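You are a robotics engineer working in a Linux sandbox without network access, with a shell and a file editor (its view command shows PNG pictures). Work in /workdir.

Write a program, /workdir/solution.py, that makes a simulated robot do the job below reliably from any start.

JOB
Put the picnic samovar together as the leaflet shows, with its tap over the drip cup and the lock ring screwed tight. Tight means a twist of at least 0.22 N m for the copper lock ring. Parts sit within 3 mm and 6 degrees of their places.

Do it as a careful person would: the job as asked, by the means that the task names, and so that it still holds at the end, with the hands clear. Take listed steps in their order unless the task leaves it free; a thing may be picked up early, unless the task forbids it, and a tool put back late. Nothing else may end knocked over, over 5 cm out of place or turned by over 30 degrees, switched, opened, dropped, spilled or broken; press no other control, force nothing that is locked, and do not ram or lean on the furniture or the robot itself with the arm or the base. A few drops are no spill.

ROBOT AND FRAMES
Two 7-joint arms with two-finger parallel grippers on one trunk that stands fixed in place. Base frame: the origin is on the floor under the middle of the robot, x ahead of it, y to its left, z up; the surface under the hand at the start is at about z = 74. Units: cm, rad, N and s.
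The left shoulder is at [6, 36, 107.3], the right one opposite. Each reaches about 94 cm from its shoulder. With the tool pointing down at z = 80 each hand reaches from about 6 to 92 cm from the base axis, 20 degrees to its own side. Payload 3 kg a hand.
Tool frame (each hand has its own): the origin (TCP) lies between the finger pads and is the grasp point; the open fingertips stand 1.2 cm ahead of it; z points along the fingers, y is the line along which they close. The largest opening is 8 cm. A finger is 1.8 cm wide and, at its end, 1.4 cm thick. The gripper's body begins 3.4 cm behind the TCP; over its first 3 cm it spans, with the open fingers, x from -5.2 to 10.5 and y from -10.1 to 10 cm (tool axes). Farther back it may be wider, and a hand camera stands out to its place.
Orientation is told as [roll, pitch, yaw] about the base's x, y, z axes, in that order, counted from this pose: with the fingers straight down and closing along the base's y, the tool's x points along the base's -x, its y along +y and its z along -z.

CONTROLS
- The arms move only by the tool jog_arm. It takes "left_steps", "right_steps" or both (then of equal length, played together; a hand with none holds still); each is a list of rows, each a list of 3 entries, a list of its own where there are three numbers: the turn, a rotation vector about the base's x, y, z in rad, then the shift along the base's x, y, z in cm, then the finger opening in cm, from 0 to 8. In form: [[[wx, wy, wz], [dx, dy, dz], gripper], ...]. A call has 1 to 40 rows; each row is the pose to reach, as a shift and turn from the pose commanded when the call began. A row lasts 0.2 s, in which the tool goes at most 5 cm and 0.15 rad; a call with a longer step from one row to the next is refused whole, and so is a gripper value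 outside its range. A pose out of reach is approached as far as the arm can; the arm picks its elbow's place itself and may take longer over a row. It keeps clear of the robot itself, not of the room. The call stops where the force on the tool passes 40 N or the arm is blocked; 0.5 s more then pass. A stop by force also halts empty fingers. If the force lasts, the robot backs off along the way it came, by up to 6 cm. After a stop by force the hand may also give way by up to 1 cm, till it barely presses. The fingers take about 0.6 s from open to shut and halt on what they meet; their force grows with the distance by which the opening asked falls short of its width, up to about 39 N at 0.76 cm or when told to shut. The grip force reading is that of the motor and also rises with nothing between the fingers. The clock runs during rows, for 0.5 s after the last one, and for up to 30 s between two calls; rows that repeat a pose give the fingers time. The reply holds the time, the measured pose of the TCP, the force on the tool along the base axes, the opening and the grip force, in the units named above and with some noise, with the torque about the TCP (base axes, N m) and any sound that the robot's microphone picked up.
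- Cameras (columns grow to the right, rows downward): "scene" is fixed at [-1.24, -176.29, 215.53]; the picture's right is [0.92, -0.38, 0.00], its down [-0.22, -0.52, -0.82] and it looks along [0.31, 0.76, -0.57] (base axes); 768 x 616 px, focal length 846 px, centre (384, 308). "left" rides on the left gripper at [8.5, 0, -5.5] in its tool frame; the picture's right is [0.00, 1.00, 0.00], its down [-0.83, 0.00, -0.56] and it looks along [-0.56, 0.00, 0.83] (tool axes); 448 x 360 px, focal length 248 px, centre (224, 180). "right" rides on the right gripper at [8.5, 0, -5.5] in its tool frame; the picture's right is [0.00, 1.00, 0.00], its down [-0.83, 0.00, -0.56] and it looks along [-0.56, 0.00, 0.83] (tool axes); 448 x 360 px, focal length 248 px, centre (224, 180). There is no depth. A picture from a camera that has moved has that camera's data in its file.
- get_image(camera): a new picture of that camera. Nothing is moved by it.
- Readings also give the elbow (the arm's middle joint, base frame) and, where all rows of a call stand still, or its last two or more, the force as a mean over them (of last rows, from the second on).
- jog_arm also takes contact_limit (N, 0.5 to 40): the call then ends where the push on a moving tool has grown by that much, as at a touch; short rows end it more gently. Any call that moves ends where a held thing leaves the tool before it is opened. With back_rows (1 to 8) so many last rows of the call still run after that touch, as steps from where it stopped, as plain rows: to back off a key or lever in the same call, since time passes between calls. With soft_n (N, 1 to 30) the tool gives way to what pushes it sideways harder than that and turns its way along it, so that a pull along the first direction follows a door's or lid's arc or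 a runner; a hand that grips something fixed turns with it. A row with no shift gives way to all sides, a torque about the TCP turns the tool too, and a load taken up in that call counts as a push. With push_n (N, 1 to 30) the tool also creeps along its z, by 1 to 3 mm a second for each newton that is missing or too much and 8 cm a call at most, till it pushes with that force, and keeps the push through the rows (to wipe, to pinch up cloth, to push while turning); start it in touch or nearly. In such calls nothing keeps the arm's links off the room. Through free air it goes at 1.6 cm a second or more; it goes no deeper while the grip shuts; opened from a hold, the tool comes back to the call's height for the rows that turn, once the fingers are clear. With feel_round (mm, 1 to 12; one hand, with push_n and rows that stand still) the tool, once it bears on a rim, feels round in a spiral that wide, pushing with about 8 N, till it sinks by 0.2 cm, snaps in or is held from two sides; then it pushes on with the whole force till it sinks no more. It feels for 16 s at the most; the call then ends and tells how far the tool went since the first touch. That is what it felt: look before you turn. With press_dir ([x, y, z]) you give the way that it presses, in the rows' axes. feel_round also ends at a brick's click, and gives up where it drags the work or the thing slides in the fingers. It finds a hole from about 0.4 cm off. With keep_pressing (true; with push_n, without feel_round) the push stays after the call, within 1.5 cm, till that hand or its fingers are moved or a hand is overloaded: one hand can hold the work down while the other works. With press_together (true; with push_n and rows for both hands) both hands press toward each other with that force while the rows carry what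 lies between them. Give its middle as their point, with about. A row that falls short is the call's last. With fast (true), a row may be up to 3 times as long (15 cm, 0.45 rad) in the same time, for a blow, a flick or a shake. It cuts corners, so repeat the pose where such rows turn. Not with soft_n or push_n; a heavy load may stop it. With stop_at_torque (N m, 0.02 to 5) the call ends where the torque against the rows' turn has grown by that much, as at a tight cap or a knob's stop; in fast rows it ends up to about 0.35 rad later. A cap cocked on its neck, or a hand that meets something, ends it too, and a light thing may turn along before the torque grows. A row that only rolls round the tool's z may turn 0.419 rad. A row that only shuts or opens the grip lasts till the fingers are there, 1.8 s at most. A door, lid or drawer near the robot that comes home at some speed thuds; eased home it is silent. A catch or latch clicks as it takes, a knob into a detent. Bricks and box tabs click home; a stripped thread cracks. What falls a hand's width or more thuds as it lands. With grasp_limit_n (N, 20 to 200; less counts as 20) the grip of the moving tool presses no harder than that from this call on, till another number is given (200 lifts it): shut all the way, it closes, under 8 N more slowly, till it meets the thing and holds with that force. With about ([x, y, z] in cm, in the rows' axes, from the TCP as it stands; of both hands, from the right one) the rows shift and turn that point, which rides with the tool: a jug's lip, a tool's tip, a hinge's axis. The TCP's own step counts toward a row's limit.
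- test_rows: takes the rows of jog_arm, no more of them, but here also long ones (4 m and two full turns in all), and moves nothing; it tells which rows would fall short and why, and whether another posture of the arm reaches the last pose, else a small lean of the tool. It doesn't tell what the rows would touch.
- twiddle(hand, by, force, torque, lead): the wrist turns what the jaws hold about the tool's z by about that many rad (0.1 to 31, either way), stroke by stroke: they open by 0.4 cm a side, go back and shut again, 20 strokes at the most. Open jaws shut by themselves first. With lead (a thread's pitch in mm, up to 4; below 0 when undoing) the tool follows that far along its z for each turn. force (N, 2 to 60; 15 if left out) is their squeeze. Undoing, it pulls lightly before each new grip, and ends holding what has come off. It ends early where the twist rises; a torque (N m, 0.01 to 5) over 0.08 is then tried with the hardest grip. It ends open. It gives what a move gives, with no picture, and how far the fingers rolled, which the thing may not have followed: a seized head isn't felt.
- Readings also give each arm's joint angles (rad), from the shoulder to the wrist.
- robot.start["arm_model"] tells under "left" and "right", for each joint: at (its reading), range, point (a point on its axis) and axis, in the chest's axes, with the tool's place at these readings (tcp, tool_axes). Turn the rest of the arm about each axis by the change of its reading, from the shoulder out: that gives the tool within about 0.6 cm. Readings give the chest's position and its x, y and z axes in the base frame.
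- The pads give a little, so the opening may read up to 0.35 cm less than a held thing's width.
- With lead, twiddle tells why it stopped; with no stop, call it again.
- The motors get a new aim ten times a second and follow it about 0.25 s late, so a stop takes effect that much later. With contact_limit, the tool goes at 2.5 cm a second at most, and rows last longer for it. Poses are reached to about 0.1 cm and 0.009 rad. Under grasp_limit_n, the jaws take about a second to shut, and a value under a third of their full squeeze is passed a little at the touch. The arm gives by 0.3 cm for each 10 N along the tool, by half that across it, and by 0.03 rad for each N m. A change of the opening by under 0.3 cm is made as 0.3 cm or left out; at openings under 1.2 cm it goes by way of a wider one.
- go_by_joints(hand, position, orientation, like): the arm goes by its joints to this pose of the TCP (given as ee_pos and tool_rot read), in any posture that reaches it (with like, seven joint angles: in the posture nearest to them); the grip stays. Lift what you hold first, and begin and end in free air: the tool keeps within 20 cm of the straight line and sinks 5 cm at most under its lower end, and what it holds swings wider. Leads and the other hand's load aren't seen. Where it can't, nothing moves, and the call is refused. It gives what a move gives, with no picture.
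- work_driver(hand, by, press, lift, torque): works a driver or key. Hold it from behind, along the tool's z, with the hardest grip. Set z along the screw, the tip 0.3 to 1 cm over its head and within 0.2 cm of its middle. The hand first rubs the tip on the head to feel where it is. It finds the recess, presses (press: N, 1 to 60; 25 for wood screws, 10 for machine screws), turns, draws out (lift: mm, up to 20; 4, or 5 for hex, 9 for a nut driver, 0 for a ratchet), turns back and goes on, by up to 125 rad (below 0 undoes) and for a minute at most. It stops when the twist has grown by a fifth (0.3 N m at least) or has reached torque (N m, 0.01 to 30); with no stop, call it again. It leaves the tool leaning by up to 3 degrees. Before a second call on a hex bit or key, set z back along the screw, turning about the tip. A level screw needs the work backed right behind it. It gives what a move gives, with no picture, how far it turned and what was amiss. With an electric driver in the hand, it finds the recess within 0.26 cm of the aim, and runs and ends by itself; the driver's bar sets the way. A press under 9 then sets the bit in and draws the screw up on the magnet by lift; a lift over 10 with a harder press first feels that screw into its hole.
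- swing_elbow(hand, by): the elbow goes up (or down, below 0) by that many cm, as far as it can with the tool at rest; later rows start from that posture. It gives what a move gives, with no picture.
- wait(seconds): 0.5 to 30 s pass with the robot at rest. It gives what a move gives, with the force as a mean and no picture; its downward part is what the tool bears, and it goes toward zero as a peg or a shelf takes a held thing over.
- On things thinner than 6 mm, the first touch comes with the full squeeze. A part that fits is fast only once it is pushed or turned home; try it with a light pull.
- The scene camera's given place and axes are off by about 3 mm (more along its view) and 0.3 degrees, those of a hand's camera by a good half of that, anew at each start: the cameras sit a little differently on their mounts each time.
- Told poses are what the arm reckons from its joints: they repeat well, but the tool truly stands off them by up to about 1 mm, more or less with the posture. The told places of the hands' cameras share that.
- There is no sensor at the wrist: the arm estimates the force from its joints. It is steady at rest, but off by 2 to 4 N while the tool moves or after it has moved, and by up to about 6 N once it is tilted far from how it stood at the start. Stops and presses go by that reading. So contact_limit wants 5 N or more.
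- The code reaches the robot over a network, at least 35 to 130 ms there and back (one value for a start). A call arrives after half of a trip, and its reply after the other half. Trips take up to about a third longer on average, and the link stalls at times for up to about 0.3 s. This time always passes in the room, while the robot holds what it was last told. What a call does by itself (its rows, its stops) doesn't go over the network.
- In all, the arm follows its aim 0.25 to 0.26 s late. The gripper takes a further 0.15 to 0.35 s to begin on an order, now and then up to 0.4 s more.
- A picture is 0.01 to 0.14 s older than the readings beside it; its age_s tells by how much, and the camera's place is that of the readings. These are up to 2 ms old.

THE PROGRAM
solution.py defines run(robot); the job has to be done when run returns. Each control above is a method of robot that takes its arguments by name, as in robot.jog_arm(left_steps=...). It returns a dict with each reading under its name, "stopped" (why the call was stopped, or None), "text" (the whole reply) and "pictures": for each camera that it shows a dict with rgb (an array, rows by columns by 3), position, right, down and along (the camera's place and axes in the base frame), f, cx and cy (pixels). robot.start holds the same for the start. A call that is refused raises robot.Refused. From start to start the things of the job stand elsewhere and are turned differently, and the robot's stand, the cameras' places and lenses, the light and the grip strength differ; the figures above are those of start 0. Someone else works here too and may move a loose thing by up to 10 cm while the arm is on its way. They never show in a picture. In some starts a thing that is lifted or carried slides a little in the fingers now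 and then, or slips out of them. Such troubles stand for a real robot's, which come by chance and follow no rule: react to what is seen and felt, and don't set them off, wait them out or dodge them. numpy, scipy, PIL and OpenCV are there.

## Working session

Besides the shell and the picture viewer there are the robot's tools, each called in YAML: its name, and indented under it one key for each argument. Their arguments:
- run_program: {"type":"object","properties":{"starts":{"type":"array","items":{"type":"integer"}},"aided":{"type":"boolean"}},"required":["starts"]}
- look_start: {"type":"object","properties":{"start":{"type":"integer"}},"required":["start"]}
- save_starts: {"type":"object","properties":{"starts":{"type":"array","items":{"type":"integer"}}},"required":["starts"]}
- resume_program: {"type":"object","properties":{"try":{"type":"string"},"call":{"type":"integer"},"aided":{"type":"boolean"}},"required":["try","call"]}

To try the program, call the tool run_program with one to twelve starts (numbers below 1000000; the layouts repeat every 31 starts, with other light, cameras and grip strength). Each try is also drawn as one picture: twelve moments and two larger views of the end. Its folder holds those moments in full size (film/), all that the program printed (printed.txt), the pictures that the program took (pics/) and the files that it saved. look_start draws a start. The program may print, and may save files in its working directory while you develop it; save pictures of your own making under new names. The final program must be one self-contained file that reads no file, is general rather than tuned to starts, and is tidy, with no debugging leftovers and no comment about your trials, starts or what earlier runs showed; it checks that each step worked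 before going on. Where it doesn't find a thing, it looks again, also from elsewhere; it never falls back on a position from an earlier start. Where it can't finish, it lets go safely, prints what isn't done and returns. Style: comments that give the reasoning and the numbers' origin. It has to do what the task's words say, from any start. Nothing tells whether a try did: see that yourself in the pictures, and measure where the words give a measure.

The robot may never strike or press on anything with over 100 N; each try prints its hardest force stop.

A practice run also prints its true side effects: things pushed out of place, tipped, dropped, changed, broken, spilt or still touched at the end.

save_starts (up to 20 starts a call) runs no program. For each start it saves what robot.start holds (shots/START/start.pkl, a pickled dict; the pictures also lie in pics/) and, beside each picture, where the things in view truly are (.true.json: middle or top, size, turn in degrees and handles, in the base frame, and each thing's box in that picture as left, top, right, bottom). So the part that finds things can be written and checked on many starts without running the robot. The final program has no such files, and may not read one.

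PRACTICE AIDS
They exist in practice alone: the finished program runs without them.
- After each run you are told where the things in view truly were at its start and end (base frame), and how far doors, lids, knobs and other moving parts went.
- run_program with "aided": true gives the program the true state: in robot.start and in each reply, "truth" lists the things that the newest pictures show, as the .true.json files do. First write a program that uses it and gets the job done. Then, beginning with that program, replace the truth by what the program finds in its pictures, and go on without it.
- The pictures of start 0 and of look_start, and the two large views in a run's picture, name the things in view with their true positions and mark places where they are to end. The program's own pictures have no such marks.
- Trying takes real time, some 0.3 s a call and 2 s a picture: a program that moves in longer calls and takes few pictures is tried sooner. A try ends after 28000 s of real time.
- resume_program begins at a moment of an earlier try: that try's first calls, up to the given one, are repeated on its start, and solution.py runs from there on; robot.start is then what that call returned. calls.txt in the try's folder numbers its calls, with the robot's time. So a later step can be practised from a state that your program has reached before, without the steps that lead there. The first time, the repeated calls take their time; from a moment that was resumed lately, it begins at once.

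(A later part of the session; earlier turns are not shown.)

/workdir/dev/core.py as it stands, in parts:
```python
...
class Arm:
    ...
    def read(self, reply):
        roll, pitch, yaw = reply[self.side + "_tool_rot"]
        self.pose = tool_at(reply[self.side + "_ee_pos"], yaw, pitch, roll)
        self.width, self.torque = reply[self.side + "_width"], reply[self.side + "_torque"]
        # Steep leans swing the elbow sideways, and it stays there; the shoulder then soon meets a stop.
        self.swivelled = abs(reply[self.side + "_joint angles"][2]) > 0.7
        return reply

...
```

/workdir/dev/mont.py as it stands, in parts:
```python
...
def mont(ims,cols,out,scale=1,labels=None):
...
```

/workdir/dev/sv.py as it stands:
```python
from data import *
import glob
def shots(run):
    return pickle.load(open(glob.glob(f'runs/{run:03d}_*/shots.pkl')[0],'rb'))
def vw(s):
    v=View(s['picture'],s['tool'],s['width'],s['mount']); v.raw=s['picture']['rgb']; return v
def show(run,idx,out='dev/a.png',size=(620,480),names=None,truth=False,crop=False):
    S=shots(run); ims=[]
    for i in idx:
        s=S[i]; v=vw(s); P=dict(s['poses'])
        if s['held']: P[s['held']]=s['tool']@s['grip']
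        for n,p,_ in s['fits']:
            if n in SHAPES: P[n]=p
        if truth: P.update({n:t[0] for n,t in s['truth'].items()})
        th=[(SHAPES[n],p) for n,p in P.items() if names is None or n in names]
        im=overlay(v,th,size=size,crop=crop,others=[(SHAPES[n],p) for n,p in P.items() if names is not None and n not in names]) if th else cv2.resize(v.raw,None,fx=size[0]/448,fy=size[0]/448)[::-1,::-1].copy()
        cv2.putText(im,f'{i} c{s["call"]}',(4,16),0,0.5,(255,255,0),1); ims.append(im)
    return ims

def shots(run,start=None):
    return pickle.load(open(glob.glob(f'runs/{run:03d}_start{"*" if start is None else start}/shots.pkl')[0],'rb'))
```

run_program:
  starts: [2,6,10,13,14,15,16,17,18,19,1,5]
  aided: true

```text
start 2: the program ran to its end; ended at 618 s after 338 calls; force stops 0; side effects: none; picture: runs/028_start2/film.png
truly, at the start (base frame, cm): samovar foot middle [72.3, 0.2, 77.0], turned -91.0 degrees; ash drawer middle [65.6, -29.9, 75.6], turned -86.0 degrees; samovar tank middle [77.8, 32.0, 82.5], turned -82.0 degrees; iron grate middle [75.5, 19.0, 76.0], turned -82.0 degrees; samovar ring lid middle [84.8, -39.0, 75.9], turned -86.0 degrees; tap key middle [66.6, 17.7, 77.2], turned -82.0 degrees; brass drip cup middle [65.1, 24.6, 75.9], turned -82.0 degrees; samovar crown middle [75.0, -41.8, 76.1], turned -86.0 degrees; blue china cover middle [66.5, -41.9, 76.1], turned -86.0 degrees; blue china pot middle [78.4, -27.3, 77.5], turned -86.0 degrees; copper lock ring middle [63.6, 33.0, 75.2], turned -82.0 degrees; samovar tank tray middle [75.3, 27.6, 74.9], turned -82.0 degrees; china teapot tray middle [75.9, -33.7, 74.7], turned -86.0 degrees
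truly, at the end (base frame, cm): samovar foot middle [70.8, 0.6, 77.0], turned -97.0 degrees; ash drawer middle [74.6, -2.1, 75.4], turned -97.0 degrees; samovar tank middle [72.2, 0.3, 87.1], turned -97.0 degrees; samovar ring lid middle [75.0, -0.1, 91.2], turned -62.0 degrees; tap key middle [66.6, 1.0, 84.4], turned -97.0 degrees; brass drip cup middle [64.2, 1.4, 75.7], turned -165.0 degrees; samovar crown middle [75.0, -0.1, 95.2], turned -3.0 degrees; blue china cover middle [74.9, 0.0, 102.6], turned -63.0 degrees; blue china pot middle [75.0, 0.1, 98.8], turned -97.0 degrees; copper lock ring middle [75.0, -0.1, 93.1], turned -110.0 degrees; china teapot tray middle [75.9, -33.7, 74.7], turned -86.0 degrees; samovar tank tray middle [75.3, 27.6, 74.9], turned -82.0 degrees
calls 338 time 617.6 pictures 79

start 6: the program ran to its end; ended at 809 s after 553 calls; force stops 0; side effects: none; picture: runs/028_start6/film.png
truly, at the start (base frame, cm): samovar foot middle [77.3, -12.2, 77.0], turned -74.0 degrees; ash drawer middle [69.5, -34.6, 75.6], turned -95.0 degrees; samovar tank middle [81.5, 28.2, 82.5], turned -88.0 degrees; iron grate middle [77.9, 15.5, 76.0], turned -88.0 degrees; samovar ring lid middle [87.1, -46.6, 75.9], turned -95.0 degrees; tap key middle [68.9, 15.1, 77.2], turned -88.0 degrees; brass drip cup middle [68.2, 22.1, 75.9], turned -88.0 degrees; samovar crown middle [76.9, -47.8, 76.1], turned -95.0 degrees; blue china cover middle [68.5, -46.6, 76.1], turned -95.0 degrees; blue china pot middle [82.6, -34.0, 77.5], turned -95.0 degrees; copper lock ring middle [67.5, 30.6, 75.2], turned -88.0 degrees; samovar tank tray middle [78.6, 24.0, 74.9], turned -88.0 degrees; china teapot tray middle [79.1,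 -39.9, 74.7], turned -95.0 degrees
truly, at the end (base frame, cm): samovar foot middle [71.2, -2.6, 77.0], turned -81.0 degrees; ash drawer middle [75.7, -4.1, 75.4], turned -81.0 degrees; samovar tank middle [72.6, -2.5, 87.1], turned -82.0 degrees; samovar ring lid middle [87.1, -46.6, 75.9], turned -95.0 degrees; tap key middle [62.6, 11.4, 75.6], turned -24.0 degrees; brass drip cup middle [64.6, -3.8, 75.7], turned -90.0 degrees; samovar crown middle [76.9, -47.8, 76.1], turned -95.0 degrees; blue china cover middle [68.5, -46.6, 76.1], turned -95.0 degrees; blue china pot middle [82.6, -34.0, 77.5], turned -95.0 degrees; copper lock ring middle [67.5, 30.6, 75.2], turned -88.0 degrees
forced drop cup
the cup slipped out of the fingers; trying again
forced drop grate
the grate slipped out of the fingers; trying again
forced drop key
the key slipped out of the fingers; trying again
neither hand can take the key where it lies; trying again
neither hand can take the key where it lies; trying again
neither hand can take the key where it lies; trying again
neither hand can take the key where it lies; trying again
neither hand can take the key where it lies; giving up
Not done: neither hand can take the key where it lies
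calls 553 time 808.9 pictures 114

start 10: the program ran to its end; ended at 552 s after 330 calls; force stops 0; side effects: none; picture: runs/028_start10/film.png
truly, at the start (base frame, cm): samovar foot middle [76.3, 1.7, 77.0], turned -60.0 degrees; ash drawer middle [69.1, -24.3, 75.6], turned -83.0 degrees; samovar tank middle [83.0, 36.0, 82.5], turned -97.0 degrees; iron grate middle [77.3, 24.1, 76.0], turned -97.0 degrees; samovar ring lid middle [88.7, -32.6, 75.9], turned -83.0 degrees; tap key middle [68.4, 25.3, 77.2], turned -97.0 degrees; brass drip cup middle [68.8, 32.3, 75.9], turned -97.0 degrees; samovar crown middle [79.0, -35.8, 76.1], turned -83.0 degrees; blue china cover middle [70.5, -36.3, 76.1], turned -83.0 degrees; blue china pot middle [81.8, -21.1, 77.5], turned -83.0 degrees; copper lock ring middle [69.6, 40.8, 75.2], turned -97.0 degrees; china teapot tray middle [79.6, -27.7, 74.7], turned -83.0 degrees; samovar tank tray middle [79.4, 32.4, 74.9], turned -97.0 degrees
truly, at the end (base frame, cm): samovar foot middle [71.2, 2.1, 77.0], turned -88.0 degrees; ash drawer middle [75.4, 0.1, 75.4], turned -88.0 degrees; samovar tank middle [72.5, 2.1, 87.1], turned -87.0 degrees; samovar ring lid middle [71.3, -26.6, 75.9], turned -106.0 degrees; tap key middle [66.8, 1.8, 84.4], turned -88.0 degrees; brass drip cup middle [64.5, 1.8, 75.7], turned -159.0 degrees; samovar crown middle [79.0, -35.8, 76.1], turned -83.0 degrees; blue china cover middle [70.5, -36.3, 76.1], turned -83.0 degrees; blue china pot middle [81.8, -21.1, 77.5], turned -84.0 degrees; copper lock ring middle [69.6, 40.8, 75.2], turned -97.0 degrees; china teapot tray middle [79.6, -27.7, 74.7], turned -83.0 degrees
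forced drop drawer
the drawer slipped out of the fingers; trying again
forced drop tank
the tank slipped out of the fingers; trying again
forced drop lid
the lid slipped out of the fingers; trying again
 "solution.py", line 1212, in standing_plan
    puts = [sum(self.awkwardness(arm, stop @ grasp, opening, others, part.entry[2] + 3) for stop in stops)
            ~~~^^^^^^^^^^^^^^^^^^^^^^^^^^^^^^^^^^^^^^^^^^^^^^^^^^^^^^^^^^^^^^^^^^^^^^^^^^^^^^^^^^^^^^^^^^^
  File "solution.py", line 1212, in <genexpr>
    puts = [sum(self.awkwardness(arm, stop @ grasp, opening, others, part.entry[2] + 3) for stop in stops)
                                      ~~~~~^~~~~~~
ValueError: matmul: Input operand 0 does not have enough dimensions (has 0, gufunc core with signature (n?,k),(k,m?)->(n?,m?) requires 1)

calls 330 time 551.4 pictures 78

start 13: the program ran to its end; ended at 1157 s after 630 calls; force stops 0; side effects: none; picture: runs/028_start13/film.png
truly, at the start (base frame, cm): samovar foot middle [74.7, -11.7, 77.0], turned -104.0 degrees; ash drawer middle [65.1, -37.2, 75.6], turned -90.0 degrees; samovar tank middle [77.1, 25.0, 82.5], turned -79.0 degrees; iron grate middle [75.6, 11.9, 76.0], turned -79.0 degrees; samovar ring lid middle [83.5, -47.8, 75.9], turned -90.0 degrees; tap key middle [66.8, 10.1, 77.2], turned -79.0 degrees; brass drip cup middle [64.9, 16.9, 75.9], turned -79.0 degrees; samovar crown middle [73.5, -49.7, 76.1], turned -90.0 degrees; blue china cover middle [65.0, -49.2, 76.1], turned -90.0 degrees; blue china pot middle [78.1, -35.5, 77.5], turned -90.0 degrees; copper lock ring middle [62.9, 25.1, 75.2], turned -79.0 degrees; samovar tank tray middle [74.9, 20.4, 74.9], turned -79.0 degrees; china teapot tray middle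 [75.1, -41.7, 74.7], turned -90.0 degrees
truly, at the end (base frame, cm): samovar foot middle [68.3, -6.2, 77.0], turned -101.0 degrees; ash drawer middle [72.0, -9.2, 75.4], turned -102.0 degrees; samovar tank middle [69.7, -6.4, 87.1], turned -103.0 degrees; samovar ring lid middle [72.6, -7.0, 91.2], turned -70.0 degrees; tap key middle [64.2, -5.2, 84.4], turned -101.0 degrees; brass drip cup middle [61.7, -5.0, 75.7], turned -104.0 degrees; samovar crown middle [72.5, -7.0, 95.2], turned -56.0 degrees; blue china cover middle [72.5, -6.9, 102.6], turned -61.0 degrees; blue china pot middle [72.5, -6.8, 98.8], turned -101.0 degrees; copper lock ring middle [72.5, -7.0, 93.1], turned -98.0 degrees; samovar tank tray middle [74.9, 20.4, 74.9], turned -79.0 degrees
the foot slipped out of the fingers; trying again
forced drop drawer
the drawer slipped out of the fingers; trying again
forced drop tank
the tank slipped out of the fingers; trying again
forced drop lid
the lid slipped out of the fingers; trying again
forced drop crown
the crown slipped out of the fingers; trying again
forced drop cover
the cover slipped out of the fingers; trying again
calls 630 time 1157.2 pictures 149

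start 14: the program ran to its end; ended at 708 s after 394 calls; force stops 0; side effects: none; picture: runs/028_start14/film.png
truly, at the start (base frame, cm): samovar foot middle [75.1, -9.5, 77.0], turned -102.0 degrees; ash drawer middle [65.1, -40.5, 75.6], turned -97.0 degrees; samovar tank middle [77.6, 22.8, 82.5], turned -90.0 degrees; iron grate middle [73.4, 10.3, 76.0], turned -90.0 degrees; samovar ring lid middle [82.2, -53.2, 75.9], turned -97.0 degrees; tap key middle [64.4, 10.4, 77.2], turned -90.0 degrees; brass drip cup middle [64.0, 17.4, 75.9], turned -90.0 degrees; samovar crown middle [72.0, -54.0, 76.1], turned -97.0 degrees; blue china cover middle [63.6, -52.5, 76.1], turned -97.0 degrees; blue china pot middle [78.2, -40.4, 77.5], turned -97.0 degrees; copper lock ring middle [63.7, 25.9, 75.2], turned -90.0 degrees; samovar tank tray middle [74.5, 18.8, 74.9], turned -90.0 degrees
truly, at the end (base frame, cm): samovar foot middle [69.1, -5.1, 77.0], turned -102.0 degrees; ash drawer middle [72.7, -8.0, 75.4], turned -102.0 degrees; samovar tank middle [70.4, -5.4, 87.1], turned -102.0 degrees; samovar ring lid middle [82.2, -53.2, 75.9], turned -97.0 degrees; tap key middle [64.6, 3.3, 76.6], turned -96.0 degrees; brass drip cup middle [62.6, -3.8, 75.7], turned -153.0 degrees; samovar crown middle [72.0, -54.0, 76.1], turned -97.0 degrees; blue china cover middle [63.6, -52.5, 76.1], turned -97.0 degrees; blue china pot middle [78.2, -40.4, 77.5], turned -97.0 degrees; copper lock ring middle [63.7, 25.9, 75.2], turned -90.0 degrees; china teapot tray middle [74.5, -46.2, 74.7], turned -97.0 degrees
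the cup is not where it was; trying again
forced drop cup
the cup slipped out of the fingers; trying again
forced drop grate
the grate slipped out of the fingers; trying again
forced drop key
the key slipped out of the fingers; trying again
neither hand can take the key where it lies; trying again
neither hand can take the key where it lies; trying again
neither hand can take the key where it lies; trying again
neither hand can take the key where it lies; trying again
neither hand can take the key where it lies; giving up
Not done: neither hand can take the key where it lies
calls 394 time 707.6 pictures 96

start 15: the program ran to its end; ended at 1162 s after 642 calls; force stops 0; side effects: none; picture: runs/028_start15/film.png
truly, at the start (base frame, cm): samovar foot middle [78.7, -11.0, 77.0], turned -75.0 degrees; ash drawer middle [68.8, -33.3, 75.6], turned -93.0 degrees; samovar tank middle [82.2, 25.1, 82.5], turned -87.0 degrees; iron grate middle [78.9, 12.4, 76.0], turned -87.0 degrees; samovar ring lid middle [86.8, -44.6, 75.9], turned -93.0 degrees; tap key middle [69.9, 11.8, 77.2], turned -87.0 degrees; brass drip cup middle [69.0, 18.8, 75.9], turned -87.0 degrees; samovar crown middle [76.7, -46.2, 76.1], turned -93.0 degrees; blue china cover middle [68.2, -45.3, 76.1], turned -93.0 degrees; blue china pot middle [81.8, -32.2, 77.5], turned -93.0 degrees; copper lock ring middle [68.2, 27.2, 75.2], turned -87.0 degrees; samovar tank tray middle [79.4, 20.9, 74.9], turned -87.0 degrees; china teapot tray middle [78.6, -38.3, 74.7], turned -93.0 degrees
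truly, at the end (base frame, cm): samovar foot middle [71.3, -4.2, 77.0], turned -88.0 degrees; ash drawer middle [75.5, -6.2, 75.4], turned -88.0 degrees; samovar tank middle [72.5, -4.1, 87.1], turned -88.0 degrees; samovar ring lid middle [75.4, -3.9, 91.2], turned 1.0 degrees; tap key middle [66.9, -4.3, 84.4], turned -89.0 degrees; brass drip cup middle [64.5, -4.5, 75.7], turned -86.0 degrees; samovar crown middle [75.3, -3.9, 95.2], turned -74.0 degrees; blue china cover middle [75.3, -3.8, 102.6], turned -50.0 degrees; blue china pot middle [75.4, -3.6, 98.8], turned -88.0 degrees; copper lock ring middle [75.4, -4.0, 93.1], turned -112.0 degrees
forced drop drawer
the drawer slipped out of the fingers; trying again
forced drop tank
the tank slipped out of the fingers; trying again
forced drop lid
the lid slipped out of the fingers; trying again
the lock ring does not come tight; trying again
forced drop crown
the crown slipped out of the fingers; trying again
forced drop cover
the cover slipped out of the fingers; trying again
calls 642 time 1162.3 pictures 140

start 16: the program ran to its end; ended at 863 s after 477 calls; force stops 0; side effects: none; picture: runs/028_start16/film.png
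truly, at the start (base frame, cm): samovar foot middle [80.3, -3.3, 77.0], turned -103.0 degrees; ash drawer middle [66.8, -22.9, 75.6], turned -93.0 degrees; samovar tank middle [77.9, 38.0, 82.5], turned -85.0 degrees; iron grate middle [74.9, 25.2, 76.0], turned -85.0 degrees; samovar ring lid middle [84.7, -34.5, 75.9], turned -93.0 degrees; tap key middle [66.0, 24.4, 77.2], turned -85.0 degrees; brass drip cup middle [64.9, 31.3, 75.9], turned -85.0 degrees; samovar crown middle [74.6, -35.9, 76.1], turned -93.0 degrees; blue china cover middle [66.1, -34.9, 76.1], turned -93.0 degrees; blue china pot middle [79.9, -22.0, 77.5], turned -93.0 degrees; copper lock ring middle [63.8, 39.8, 75.2], turned -85.0 degrees; china teapot tray middle [76.5, -28.0, 74.7], turned -93.0 degrees; samovar tank tray middle [75.2, 33.8, 74.9], turned -85.0 degrees
truly, at the end (base frame, cm): samovar foot middle [69.9, 5.6, 77.0], turned -103.0 degrees; ash drawer middle [73.6, 2.5, 75.4], turned -104.0 degrees; samovar tank middle [71.4, 5.3, 87.1], turned -103.0 degrees; samovar ring lid middle [84.7, -34.5, 75.9], turned -93.0 degrees; tap key middle [61.6, 11.3, 75.3], turned -109.0 degrees; brass drip cup middle [63.4, 7.0, 75.7], turned -81.0 degrees; samovar crown middle [74.6, -35.9, 76.1], turned -93.0 degrees; blue china cover middle [66.1, -34.9, 76.1], turned -93.0 degrees; blue china pot middle [79.9, -22.0, 77.5], turned -93.0 degrees; copper lock ring middle [63.8, 39.8, 75.2], turned -85.0 degrees; samovar tank tray middle [75.2, 33.8, 74.9], turned -85.0 degrees; china teapot tray middle [76.5, -28.0, 74.7], turned -93.0 degrees
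forced drop grate
the grate slipped out of the fingers; trying again
forced drop key
the key slipped out of the fingers; trying again
neither hand can take the key where it lies; trying again
neither hand can take the key where it lies; trying again
neither hand can take the key where it lies; trying again
neither hand can take the key where it lies; trying again
neither hand can take the key where it lies; giving up
Not done: neither hand can take the key where it lies
calls 477 time 863.4 pictures 124

start 17: the program ran to its end; ended at 1025 s after 569 calls; force stops 0; side effects: none; picture: runs/028_start17/film.png
truly, at the start (base frame, cm): samovar foot middle [68.9, -6.4, 77.0], turned -92.0 degrees; ash drawer middle [64.5, -27.6, 75.6], turned -89.0 degrees; samovar tank middle [77.2, 31.0, 82.5], turned -93.0 degrees; iron grate middle [72.4, 18.8, 76.0], turned -93.0 degrees; samovar ring lid middle [83.1, -37.9, 75.9], turned -89.0 degrees; tap key middle [63.4, 19.3, 77.2], turned -93.0 degrees; brass drip cup middle [63.3, 26.3, 75.9], turned -93.0 degrees; samovar crown middle [73.1, -40.0, 76.1], turned -89.0 degrees; blue china cover middle [64.6, -39.7, 76.1], turned -89.0 degrees; blue china pot middle [77.5, -25.8, 77.5], turned -89.0 degrees; copper lock ring middle [63.5, 34.8, 75.2], turned -93.0 degrees; china teapot tray middle [74.5, -32.0, 74.7], turned -89.0 degrees; samovar tank tray middle [73.9, 27.2, 74.9], turned -93.0 degrees
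truly, at the end (base frame, cm): samovar foot middle [69.1, -0.1, 77.0], turned -98.0 degrees; ash drawer middle [73.0, -2.9, 75.4], turned -98.0 degrees; samovar tank middle [70.6, -0.3, 87.1], turned -97.0 degrees; samovar ring lid middle [73.6, -0.7, 91.2], turned -69.0 degrees; tap key middle [65.1, 0.4, 84.4], turned -97.0 degrees; brass drip cup middle [62.5, 0.7, 75.7], turned 154.0 degrees; samovar crown middle [73.3, -0.8, 95.2], turned -67.0 degrees; blue china cover middle [73.2, -1.0, 102.6], turned -67.0 degrees; blue china pot middle [73.3, -0.7, 98.8], turned -97.0 degrees; copper lock ring middle [73.5, -0.7, 93.1], turned -123.0 degrees; china teapot tray middle [74.5, -32.0, 74.7], turned -89.0 degrees; samovar tank tray middle [73.9, 27.2, 74.9], turned -93.0 degrees
forced drop cup
the cup slipped out of the fingers; trying again
forced drop drawer
the drawer slipped out of the fingers; trying again
forced drop pot
the pot slipped out of the fingers; trying again
forced drop lid
the lid slipped out of the fingers; trying again
the ring is not where it was; trying again
calls 569 time 1024.9 pictures 130

start 18: the program ran to its end; ended at 1241 s after 633 calls; force stops 0; side effects: none; picture: runs/028_start18/film.png
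truly, at the start (base frame, cm): samovar foot middle [75.3, -6.8, 77.0], turned -74.0 degrees; ash drawer middle [67.9, -30.4, 75.6], turned -90.0 degrees; samovar tank middle [82.4, 30.3, 82.5], turned -86.0 degrees; iron grate middle [79.2, 17.5, 76.0], turned -86.0 degrees; samovar ring lid middle [86.4, -41.0, 75.9], turned -90.0 degrees; tap key middle [70.2, 16.9, 77.2], turned -86.0 degrees; brass drip cup middle [69.2, 23.9, 75.9], turned -86.0 degrees; samovar crown middle [76.4, -43.0, 76.1], turned -90.0 degrees; blue china cover middle [67.9, -42.5, 76.1], turned -90.0 degrees; blue china pot middle [80.9, -28.8, 77.5], turned -90.0 degrees; copper lock ring middle [68.4, 32.3, 75.2], turned -86.0 degrees; china teapot tray middle [77.9, -35.0, 74.7], turned -90.0 degrees; samovar tank tray middle [79.6, 26.1, 74.9], turned -86.0 degrees
truly, at the end (base frame, cm): samovar foot middle [71.2, -2.7, 77.0], turned -95.0 degrees; ash drawer middle [75.1, -5.3, 75.4], turned -95.0 degrees; samovar tank middle [72.6, -2.8, 87.1], turned -96.0 degrees; samovar ring lid middle [86.4, -41.0, 75.9], turned -90.0 degrees; tap key middle [68.9, -0.7, 75.2], turned 131.0 degrees; brass drip cup middle [66.9, -1.7, 77.1], turned -76.0 degrees; samovar crown middle [76.4, -43.0, 76.1], turned -90.0 degrees; blue china cover middle [67.9, -42.5, 76.1], turned -90.0 degrees; blue china pot middle [80.9, -28.8, 77.5], turned -90.0 degrees; copper lock ring middle [68.4, 32.3, 75.2], turned -86.0 degrees; china teapot tray middle [77.9, -35.0, 74.7], turned -90.0 degrees
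the foot slipped out of the fingers; trying again
forced drop tank
the tank slipped out of the fingers; trying again
forced drop key
the key slipped out of the fingers; trying again
the key is nowhere to be seen; trying again
neither hand can take the key where it lies; trying again
the key is nowhere to be seen; trying again
the key is nowhere to be seen; trying again
the key is nowhere to be seen; giving up
Not done: the key is nowhere to be seen
calls 633 time 1240.7 pictures 166

start 19: the program ran to its end; ended at 1385 s after 871 calls; force stops 0; side effects: none; picture: runs/028_start19/film.png
truly, at the start (base frame, cm): samovar foot middle [76.6, -5.1, 77.0], turned -95.0 degrees; ash drawer middle [65.9, -29.1, 75.6], turned -88.0 degrees; samovar tank middle [77.3, 29.0, 82.5], turned -84.0 degrees; iron grate middle [74.5, 16.1, 76.0], turned -84.0 degrees; samovar ring lid middle [84.7, -39.1, 75.9], turned -88.0 degrees; tap key middle [65.6, 15.2, 77.2], turned -84.0 degrees; brass drip cup middle [64.3, 22.1, 75.9], turned -84.0 degrees; samovar crown middle [74.8, -41.4, 76.1], turned -88.0 degrees; blue china cover middle [66.2, -41.1, 76.1], turned -88.0 degrees; blue china pot middle [78.8, -27.1, 77.5], turned -88.0 degrees; copper lock ring middle [63.1, 30.5, 75.2], turned -84.0 degrees; samovar tank tray middle [74.6, 24.7, 74.9], turned -84.0 degrees; china teapot tray middle [76.0, -33.4, 74.7], turned -88.0 degrees
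truly, at the end (base frame, cm): samovar foot middle [68.8, -1.9, 77.0], turned -91.0 degrees; ash drawer middle [73.1, -4.1, 75.4], turned -91.0 degrees; samovar tank middle [70.2, -1.9, 87.1], turned -92.0 degrees; samovar ring lid middle [73.1, -2.1, 91.2], turned -45.0 degrees; tap key middle [64.6, -1.8, 84.4], turned -92.0 degrees; brass drip cup middle [62.1, -1.9, 75.7], turned -85.0 degrees; samovar crown middle [73.0, -2.1, 95.2], turned -27.0 degrees; blue china cover middle [72.9, -2.4, 102.6], turned -60.0 degrees; blue china pot middle [73.0, -2.1, 98.8], turned -91.0 degrees; copper lock ring middle [73.1, -2.0, 93.1], turned -118.0 degrees; samovar tank tray middle [74.6, 24.7, 74.9], turned -84.0 degrees
the foot is not where it was; trying again
forced drop drawer
the drawer slipped out of the fingers; trying again
the fingers missed the drawer; trying again
forced drop grate
the grate slipped out of the fingers; trying again
the tank slipped out of the fingers; trying again
forced drop crown
the crown slipped out of the fingers; trying again
forced drop pot
the pot slipped out of the fingers; trying again
calls 871 time 1384.8 pictures 185

start 1: the program ran to its end; ended at 1117 s after 719 calls; force stops 0; side effects: none; picture: runs/028_start1/film.png
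truly, at the start (base frame, cm): samovar foot middle [80.5, -6.1, 77.0], turned -109.0 degrees; ash drawer middle [64.3, -38.1, 75.6], turned -82.0 degrees; samovar tank middle [76.2, 23.5, 82.5], turned -89.0 degrees; iron grate middle [72.3, 10.9, 76.0], turned -89.0 degrees; samovar ring lid middle [84.0, -46.1, 75.9], turned -82.0 degrees; tap key middle [63.3, 10.8, 77.2], turned -89.0 degrees; brass drip cup middle [62.7, 17.8, 75.9], turned -89.0 degrees; samovar crown middle [74.3, -49.4, 76.1], turned -82.0 degrees; blue china cover middle [65.9, -50.0, 76.1], turned -82.0 degrees; blue china pot middle [76.9, -34.7, 77.5], turned -82.0 degrees; copper lock ring middle [62.3, 26.3, 75.2], turned -89.0 degrees; samovar tank tray middle [73.2, 19.4, 74.9], turned -89.0 degrees; china teapot tray middle [74.8, -41.3, 74.7], turned -82.0 degrees
truly, at the end (base frame, cm): samovar foot middle [69.7, -2.0, 77.0], turned -101.0 degrees; ash drawer middle [73.3, -5.1, 75.4], turned -102.0 degrees; samovar tank middle [71.0, -2.2, 87.1], turned -103.0 degrees; samovar ring lid middle [73.9, -2.7, 91.2], turned -66.0 degrees; tap key middle [65.6, -0.9, 84.4], turned 78.0 degrees; brass drip cup middle [63.2, -0.7, 75.7], turned -94.0 degrees; samovar crown middle [74.0, -2.9, 95.2], turned -45.0 degrees; blue china cover middle [74.0, -2.8, 102.6], turned -41.0 degrees; blue china pot middle [74.0, -2.6, 98.8], turned -102.0 degrees; copper lock ring middle [73.8, -2.8, 93.1], turned -110.0 degrees; samovar tank tray middle [73.2, 19.5, 74.9], turned -89.0 degrees; china teapot tray middle [74.8, -41.3, 74.7], turned -82.0 degrees
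forced drop key
the key slipped out of the fingers; trying again
the crown slipped out of the fingers; trying again
forced drop pot
the pot slipped out of the fingers; trying again
forced drop cover
the cover slipped out of the fingers; trying again
calls 719 time 1117.1 pictures 145

start 5: the program ran to its end; ended at 931 s after 500 calls; force stops 1, the hardest at 40 N; side effects: none; picture: runs/028_start5/film.png
truly, at the start (base frame, cm): samovar foot middle [71.1, -1.8, 77.0], turned -97.0 degrees; ash drawer middle [64.2, -28.2, 75.6], turned -96.0 degrees; samovar tank middle [77.4, 31.0, 82.5], turned -93.0 degrees; iron grate middle [72.6, 18.8, 76.0], turned -93.0 degrees; samovar ring lid middle [81.5, -40.7, 75.9], turned -96.0 degrees; tap key middle [63.6, 19.3, 77.2], turned -93.0 degrees; brass drip cup middle [63.5, 26.3, 75.9], turned -93.0 degrees; samovar crown middle [71.3, -41.6, 76.1], turned -96.0 degrees; blue china cover middle [62.9, -40.2, 76.1], turned -96.0 degrees; blue china pot middle [77.3, -27.9, 77.5], turned -96.0 degrees; copper lock ring middle [63.7, 34.8, 75.2], turned -93.0 degrees; samovar tank tray middle [74.1, 27.2, 74.9], turned -93.0 degrees; china teapot tray middle [73.7, -33.8, 74.7], turned -96.0 degrees
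truly, at the end (base frame, cm): samovar foot middle [71.0, -1.8, 77.0], turned -97.0 degrees; ash drawer middle [74.9, -4.4, 75.4], turned -97.0 degrees; samovar tank middle [72.4, -2.0, 87.1], turned -96.0 degrees; samovar ring lid middle [75.3, -2.2, 91.2], turned -98.0 degrees; tap key middle [66.9, -1.3, 84.4], turned -96.0 degrees; brass drip cup middle [64.5, -1.0, 75.7], turned -179.0 degrees; samovar crown middle [75.4, -2.3, 95.2], turned -13.0 degrees; blue china cover middle [75.3, -2.3, 102.6], turned -73.0 degrees; blue china pot middle [75.3, -2.1, 98.8], turned -96.0 degrees; copper lock ring middle [75.3, -2.3, 93.1], turned 48.0 degrees; china teapot tray middle [73.7, -33.8, 74.7], turned -96.0 degrees; samovar tank tray middle [74.0, 27.2, 74.9], turned -93.0 degrees
forced drop cup
the cup slipped out of the fingers; trying again
forced drop tank
the tank slipped out of the fingers; trying again
forced drop lid
the lid slipped out of the fingers; trying again
forced drop ring
the ring slipped out of the fingers; trying again
the left arm was held up: stopped in row 2 (left hand): the force on the tool passed its limit at 40 N (the readings are from after the stop); the commanded pose is now the measured one; trying again
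calls 500 time 931.0 pictures 126
```

```bash
cd /workdir; for s in 6 14 16 18 1; do echo "== $s"; grep -n "FORCED DROP key" -A400 runs/028_start$s/log.txt | grep "FORCED\|STUDIED\|PLAN\|ASIDE\|WAY_OUT\|MISHAP" | head -9 | cut -c1-190; done; ls -la runs/028_start{6,14,16,18}/shots.pkl
```

```text
== 6
727:[396   511] FORCED DROP key 8 z 77.4
728-[396   511] MISHAP in put the key slipped out of the fingers
814-[447   585] STUDIED key [65.16 11.31 76.37] h-85.6 t106.0 33s TRUE (array([62.6, 11.4, 73.6]), 106, 447)
815-[447   585] PLAN key none
816-[447   585] MISHAP in aside neither hand can take the key where it lies
878-[473   638] STUDIED key [65.15 11.35 76.32] h-84.1 t104.6 38s TRUE (array([62.6, 11.4, 73.6]), 106, 473)
879-[473   638] PLAN key none
880-[473   638] MISHAP in aside neither hand can take the key where it lies
940-[497   686] STUDIED key [65.13 11.3  76.36] h-84.8 t105.4 30s TRUE (array([62.6, 11.4, 73.6]), 106, 497)
== 14
537:[231   395] FORCED DROP key 13 z 82.5
538-[231   395] MISHAP in put the key slipped out of the fingers
624-[282   474] STUDIED key [64.69  3.32 74.  ] h173.0 t0.0 35s TRUE (array([64.6,  3.3, 74. ]), 0, 282)
625-[282   474] PLAN key none
626-[282   474] MISHAP in aside neither hand can take the key where it lies
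689-[309   529] STUDIED key [64.68  3.29 74.  ] h-7.4 t0.0 36s TRUE (array([64.6,  3.3, 74. ]), 0, 309)
690-[309   529] PLAN key none
691-[309   529] MISHAP in aside neither hand can take the key where it lies
753-[335   580] STUDIED key [64.68  3.3  74.  ] h174.5 t0.0 36s TRUE (array([64.6,  3.3, 74. ]), 0, 335)
== 16
374:[165   285] FORCED DROP key 13 z 79.7
375-[165   285] MISHAP in put the key slipped out of the fingers
461-[216   358] STUDIED key [62.39 13.55 74.28] h-20.5 t68.9 42s TRUE (array([61.6, 11.3, 73.2]), 70, 216)
462-[216   358] PLAN key none
463-[216   358] MISHAP in aside neither hand can take the key where it lies
569-[277   469] STUDIED key [ 94.27 -14.76  77.44] h102.1 t107.5 66s TRUE (array([61.6, 11.3, 73.2]), 70, 277)
570-[277   469] PLAN key none
571-[277   469] MISHAP in aside neither hand can take the key where it lies
697-[341   587] STUDIED key [ 95.35 -14.52  76.93] h129.3 t110.6 90s TRUE (array([61.6, 11.3, 73.2]), 70, 341)
== 18
438:[188   362] FORCED DROP key 24 z 86.6
439-[188   362] MISHAP in put the key slipped out of the fingers
639-[292   563] STUDIED key NOT FOUND 223s TRUE (array([68.9, -0.7, 74.1]), 83, 292)
640-[292   563] MISHAP in survey the key is nowhere to be seen
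770-[361   692] STUDIED key [ 57.11 -21.77  74.44] h-163.7 t69.2 86s TRUE (array([68.9, -0.7, 74.1]), 83, 361)
771-[361   692] PLAN key none
772-[361   692] MISHAP in aside neither hand can take the key where it lies
== 1
287:[133   220] FORCED DROP key 14 z 86.0
288-[133   220] MISHAP in put the key slipped out of the fingers
375-[181   296] STUDIED pot [ 77.06 -35.02  74.6 ] h7.8 t0.0 47s TRUE (array([ 76.93, -34.9 ,  74.6 ]), 0, 181)
408-[195   327] STUDIED key [67.38  4.48 76.79] h-115.3 t113.6 66s TRUE (array([68.6,  6.6, 74. ]), 114, 195)
409-[195   327] PLAN key none
425-[210   327] PLAN key cost 26.4 left grasp [-1.05 -0.3  -0.  ] w4.203358544659174 put [-1.05 -0.3  -0.  ] goal [69.03  8.44 76.9 ] h-115.3 t113.6
426-[210   327] ASIDE key[69.03  8.44 76.9 ] h-115.3 t113.6
441-[223   327] PLAN key cost 26.4 left grasp [-1.05 -0.3  -0.  ] w4.203358544659174 put [-1.05 -0.3  -0.  ] goal [69.03  8.44 76.9 ] h-115.3 t113.6
456-[232   362] WAY_OUT [0. 0. 0.]
-rw-r--r-- 1 agent agent 46924608 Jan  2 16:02 runs/028_start14/shots.pkl
-rw-r--r-- 1 agent agent 60595369 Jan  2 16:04 runs/028_start16/shots.pkl
-rw-r--r-- 1 agent agent 81129247 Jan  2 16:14 runs/028_start18/shots.pkl
-rw-r--r-- 1 agent agent 55710676 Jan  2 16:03 runs/028_start6/shots.pkl
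```

```bash
cd /workdir; cat > dev/t.py <<'EOF'
from sv import *
import re
ims=[]
for st in (6,14,16,18):
    S=shots(28,st); L=open(f'runs/028_start{st}/log.txt').read()
    c=[int(m) for m in re.findall(r'\[\s*(\d+)\s+\d+\] STUDIED key',L[L.index('FORCED DROP key'):])][0]
    idx=[i for i,s in enumerate(S) if s['call']<=c][-3:]
    if st==18:
        c0=int(re.findall(r'\[\s*(\d+)\s+\d+\] STUDY key',L[L.index('FORCED DROP key'):])[0]); idx=[i for i,s in enumerate(S) if s['call']>c0][:3]
    for i in idx:
        im=S[i]['picture']['rgb'][::-1,::-1].copy(); cv2.putText(im,f'{st}: {i}',(4,16),0,0.5,(255,255,0),1); ims.append(im)
mont(ims,3,'dev/a.png')
EOF
python dev/t.py
```

```text
(no output)
```

View /workdir/dev/a.png

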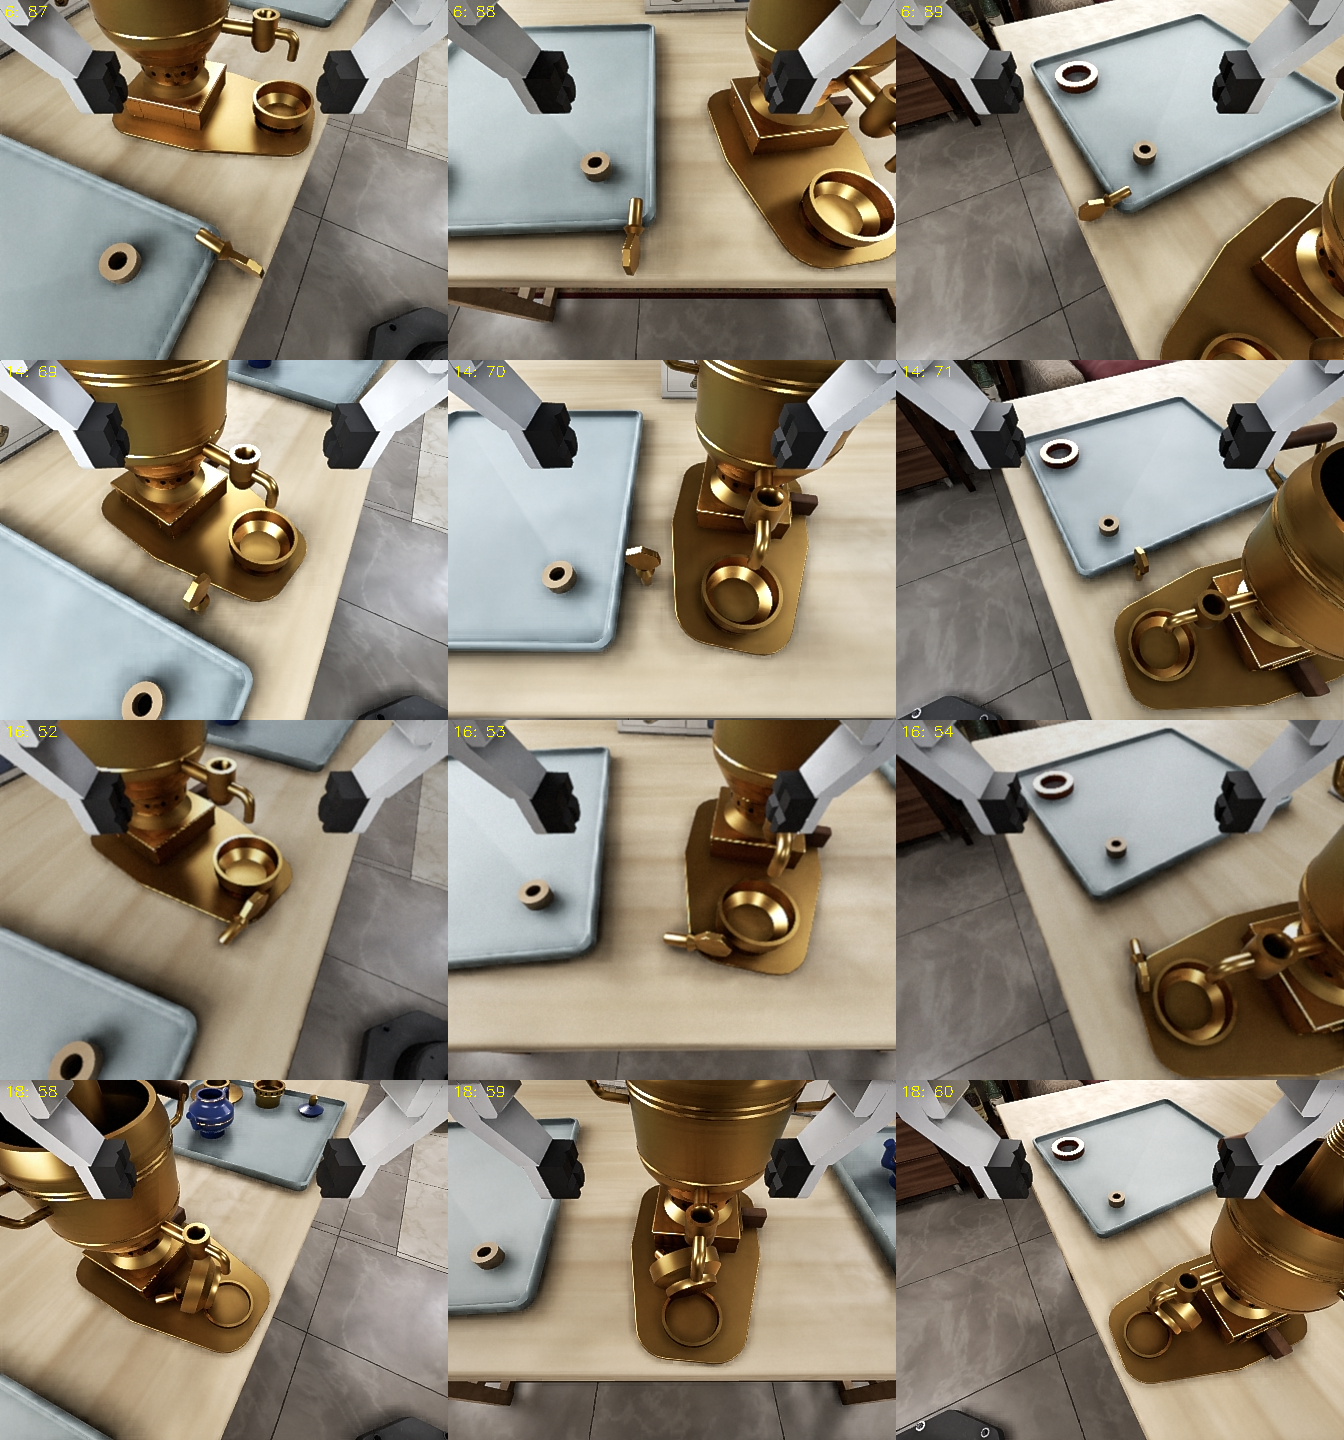

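```bash
cd /workdir; n=$(grep -n "passed its limit" runs/028_start5/log.txt | head -1 | cut -d: -f1); sed -n "$((n-32)),$((n+6))p" runs/028_start5/log.txt | grep -v "test " | cut -c1-210
```

```text
[327   589]     fit ring [83, 84, 85] s0.25 sup 0.70 sh 0.98 n516 [61.3  15.89 75.11] h34.4 t10.6 d[-0.11 -0.2   0.27] ERR [-0.   -0.01  0.61] h0.0 tt13
[327   589]     fit ring [83, 84, 85] s0.25 sup 0.76 sh 0.99 n528 [61.29 16.13 76.31] h26.2 t168.7 d[0.03 0.14 0.27] ERR [-0.01  0.23  1.81] h0.0 tt13
[327   589]     fit ring [83, 84, 85] s0.25 sup 0.76 sh 1.00 n535 [61.29 16.13 76.32] h107.0 t168.3 d[-0.02  0.01  0.04] ERR [-0.01  0.23  1.82] h0.0 tt13
[327   589]     fit ring [83, 84, 85] s0.25 sup 0.76 sh 1.00 n535 [61.29 15.89 75.14] h102.6 t11.6 d[-0.09  0.03  0.12] ERR [-0.01 -0.01  0.64] h0.0 tt13
[327   589]     fit ring [83, 84, 85] s0.25 sup 0.74 sh 0.98 n523 [61.3  15.89 75.12] h176.7 t11.1 d[-0.19 -0.18  0.3 ] ERR [-0.   -0.01  0.62] h-0.0 tt13
[327   589]     fit ring [83, 84, 85] s0.25 sup 0.75 sh 1.00 n535 [61.29 16.13 76.32] h13.5 t168.5 d[ 0.09  0.02 -0.04] ERR [-0.01  0.23  1.82] h0.0 tt13
[327   589]     fit ring [83, 84, 85] s0.25 sup 0.76 sh 1.00 n537 [61.29 16.13 76.32] h122.7 t168.6 d[ 0.1  -0.04 -0.51] ERR [-0.01  0.23  1.82] h0.0 tt13
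[327   589]     fit ring [83, 84, 85] s0.25 sup 0.76 sh 1.00 n537 [61.28 15.89 75.16] h40.3 t12.4 d[ 0.11  0.09 -0.32] ERR [-0.02 -0.01  0.66] h0.0 tt13
[327   589]     fit ring [83, 84, 85] s0.25 sup 0.75 sh 1.00 n539 [61.29 15.9  75.15] h-97.7 t11.3 d[ 0.13 -0.28 -0.51] ERR [-0.01 -0.    0.65] h-0.0 tt13
[327   589] STUDIED ring [61.29 15.89 75.15] h92.1 t11.7 23s TRUE (array([61.3, 15.9, 74.5]), 13, 327)
[327   589] STAND_UP ring
[327   589] SHIFT ring 
[334   589] PLAN ring cost 6.0 left grasp [-1.33 -0.07 -0.05] w5.55 put [-1.33  0.13  0.  ] goal [70.49 18.   74.6 ] h91.9 t0.0
[335   600]   jog_ l 21  [61.51, 16.49, 83.11] [-0.054, -0.063, -1.326] F [-4.1, 3.6, 0.5] w 6.6 0.0  
[336   601]   jog_ l 2  [61.59, 16.59, 83.01] [-0.054, -0.063, -1.326] F [-4.4, 4.3, 2.0] w 6.6 0.0  
[337   601]   look 86 left
[337   601]     fit ring [86] s0.175 sup 0.81 sh 0.98 n175 [61.27 15.84 75.13] h92.1 t13.7 d[-0.02 -0.05 -0.02] ERR [-0.03 -0.06  0.63] h0.0 tt13
[337   601] GRASP ring  
[338   604]   jog_ l 10 {'contact_limit': 8} [61.38, 16.15, 79.02] [-0.066, -0.105, -1.325] F [-3.7, 1.1, 1.2] w 6.6 0.2  
[339   604]   look 87 left
[339   604]     fit ring [87] s0.05 sup 0.79 sh 0.98 n175 [61.3  15.84 75.14] h92.1 t13.2 d[ 0.03 -0.01  0.01] ERR [ 0.   -0.06  0.64] h0.0 tt13
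[340   606]   jog_ l 6 {'contact_limit': 8} [61.26, 16.04, 76.5] [-0.053, -0.094, -1.326] F [-1.4, 1.3, 2.6] w 6.6 0.0  
[341   606]   look 88 left
[341   606]     fit ring [88] s0.05 sup 0.69 sh 0.98 n174 [61.28 15.83 75.19] h92.1 t13.1 d[-0.02 -0.01  0.05] ERR [-0.02 -0.07  0.69] h0.0 tt13
[341   606]     watch ring:0.70/1.0
[342   607]   jog_ l 3  [61.2, 16.04, 76.59] [-0.058, -0.094, -1.325] F [-2.2, 1.2, 3.1] w 5.55 35.2 stopped in row 2 (left hand): the force on the tool passed its limit at 40 N (the readings are from after the
[342   607] MISHAP in grasp the left arm was held up: stopped in row 2 (left hand): the force on the tool passed its limit at 40 N (the readings are from after the stop); the commanded pose is now the measured 
[342   607] MISHAP in shift the left arm was held up: stopped in row 2 (left hand): the force on the tool passed its limit at 40 N (the readings are from after the stop); the commanded pose is now the measured 
[342   607] MISHAP in stand_up the left arm was held up: stopped in row 2 (left hand): the force on the tool passed its limit at 40 N (the readings are from after the stop); the commanded pose is now the measur
[342   607] FREE_HANDS
[343   610]   jog_ l 8  [61.25, 16.06, 88.61] [-0.056, -0.094, -1.325] F [-2.3, 0.9, -1.4] w 5.55 34.7  ['stops so far: 1, the hardest at 40 N']
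[344   610]   jog_ r 2  [46.07, -40.0, 104.95] [0.0, -0.002, 0.005] F [-1.7, -1.0, -0.3] w 7.99 0.0  ['stops so far: 1, the hardest at 40 N']
```

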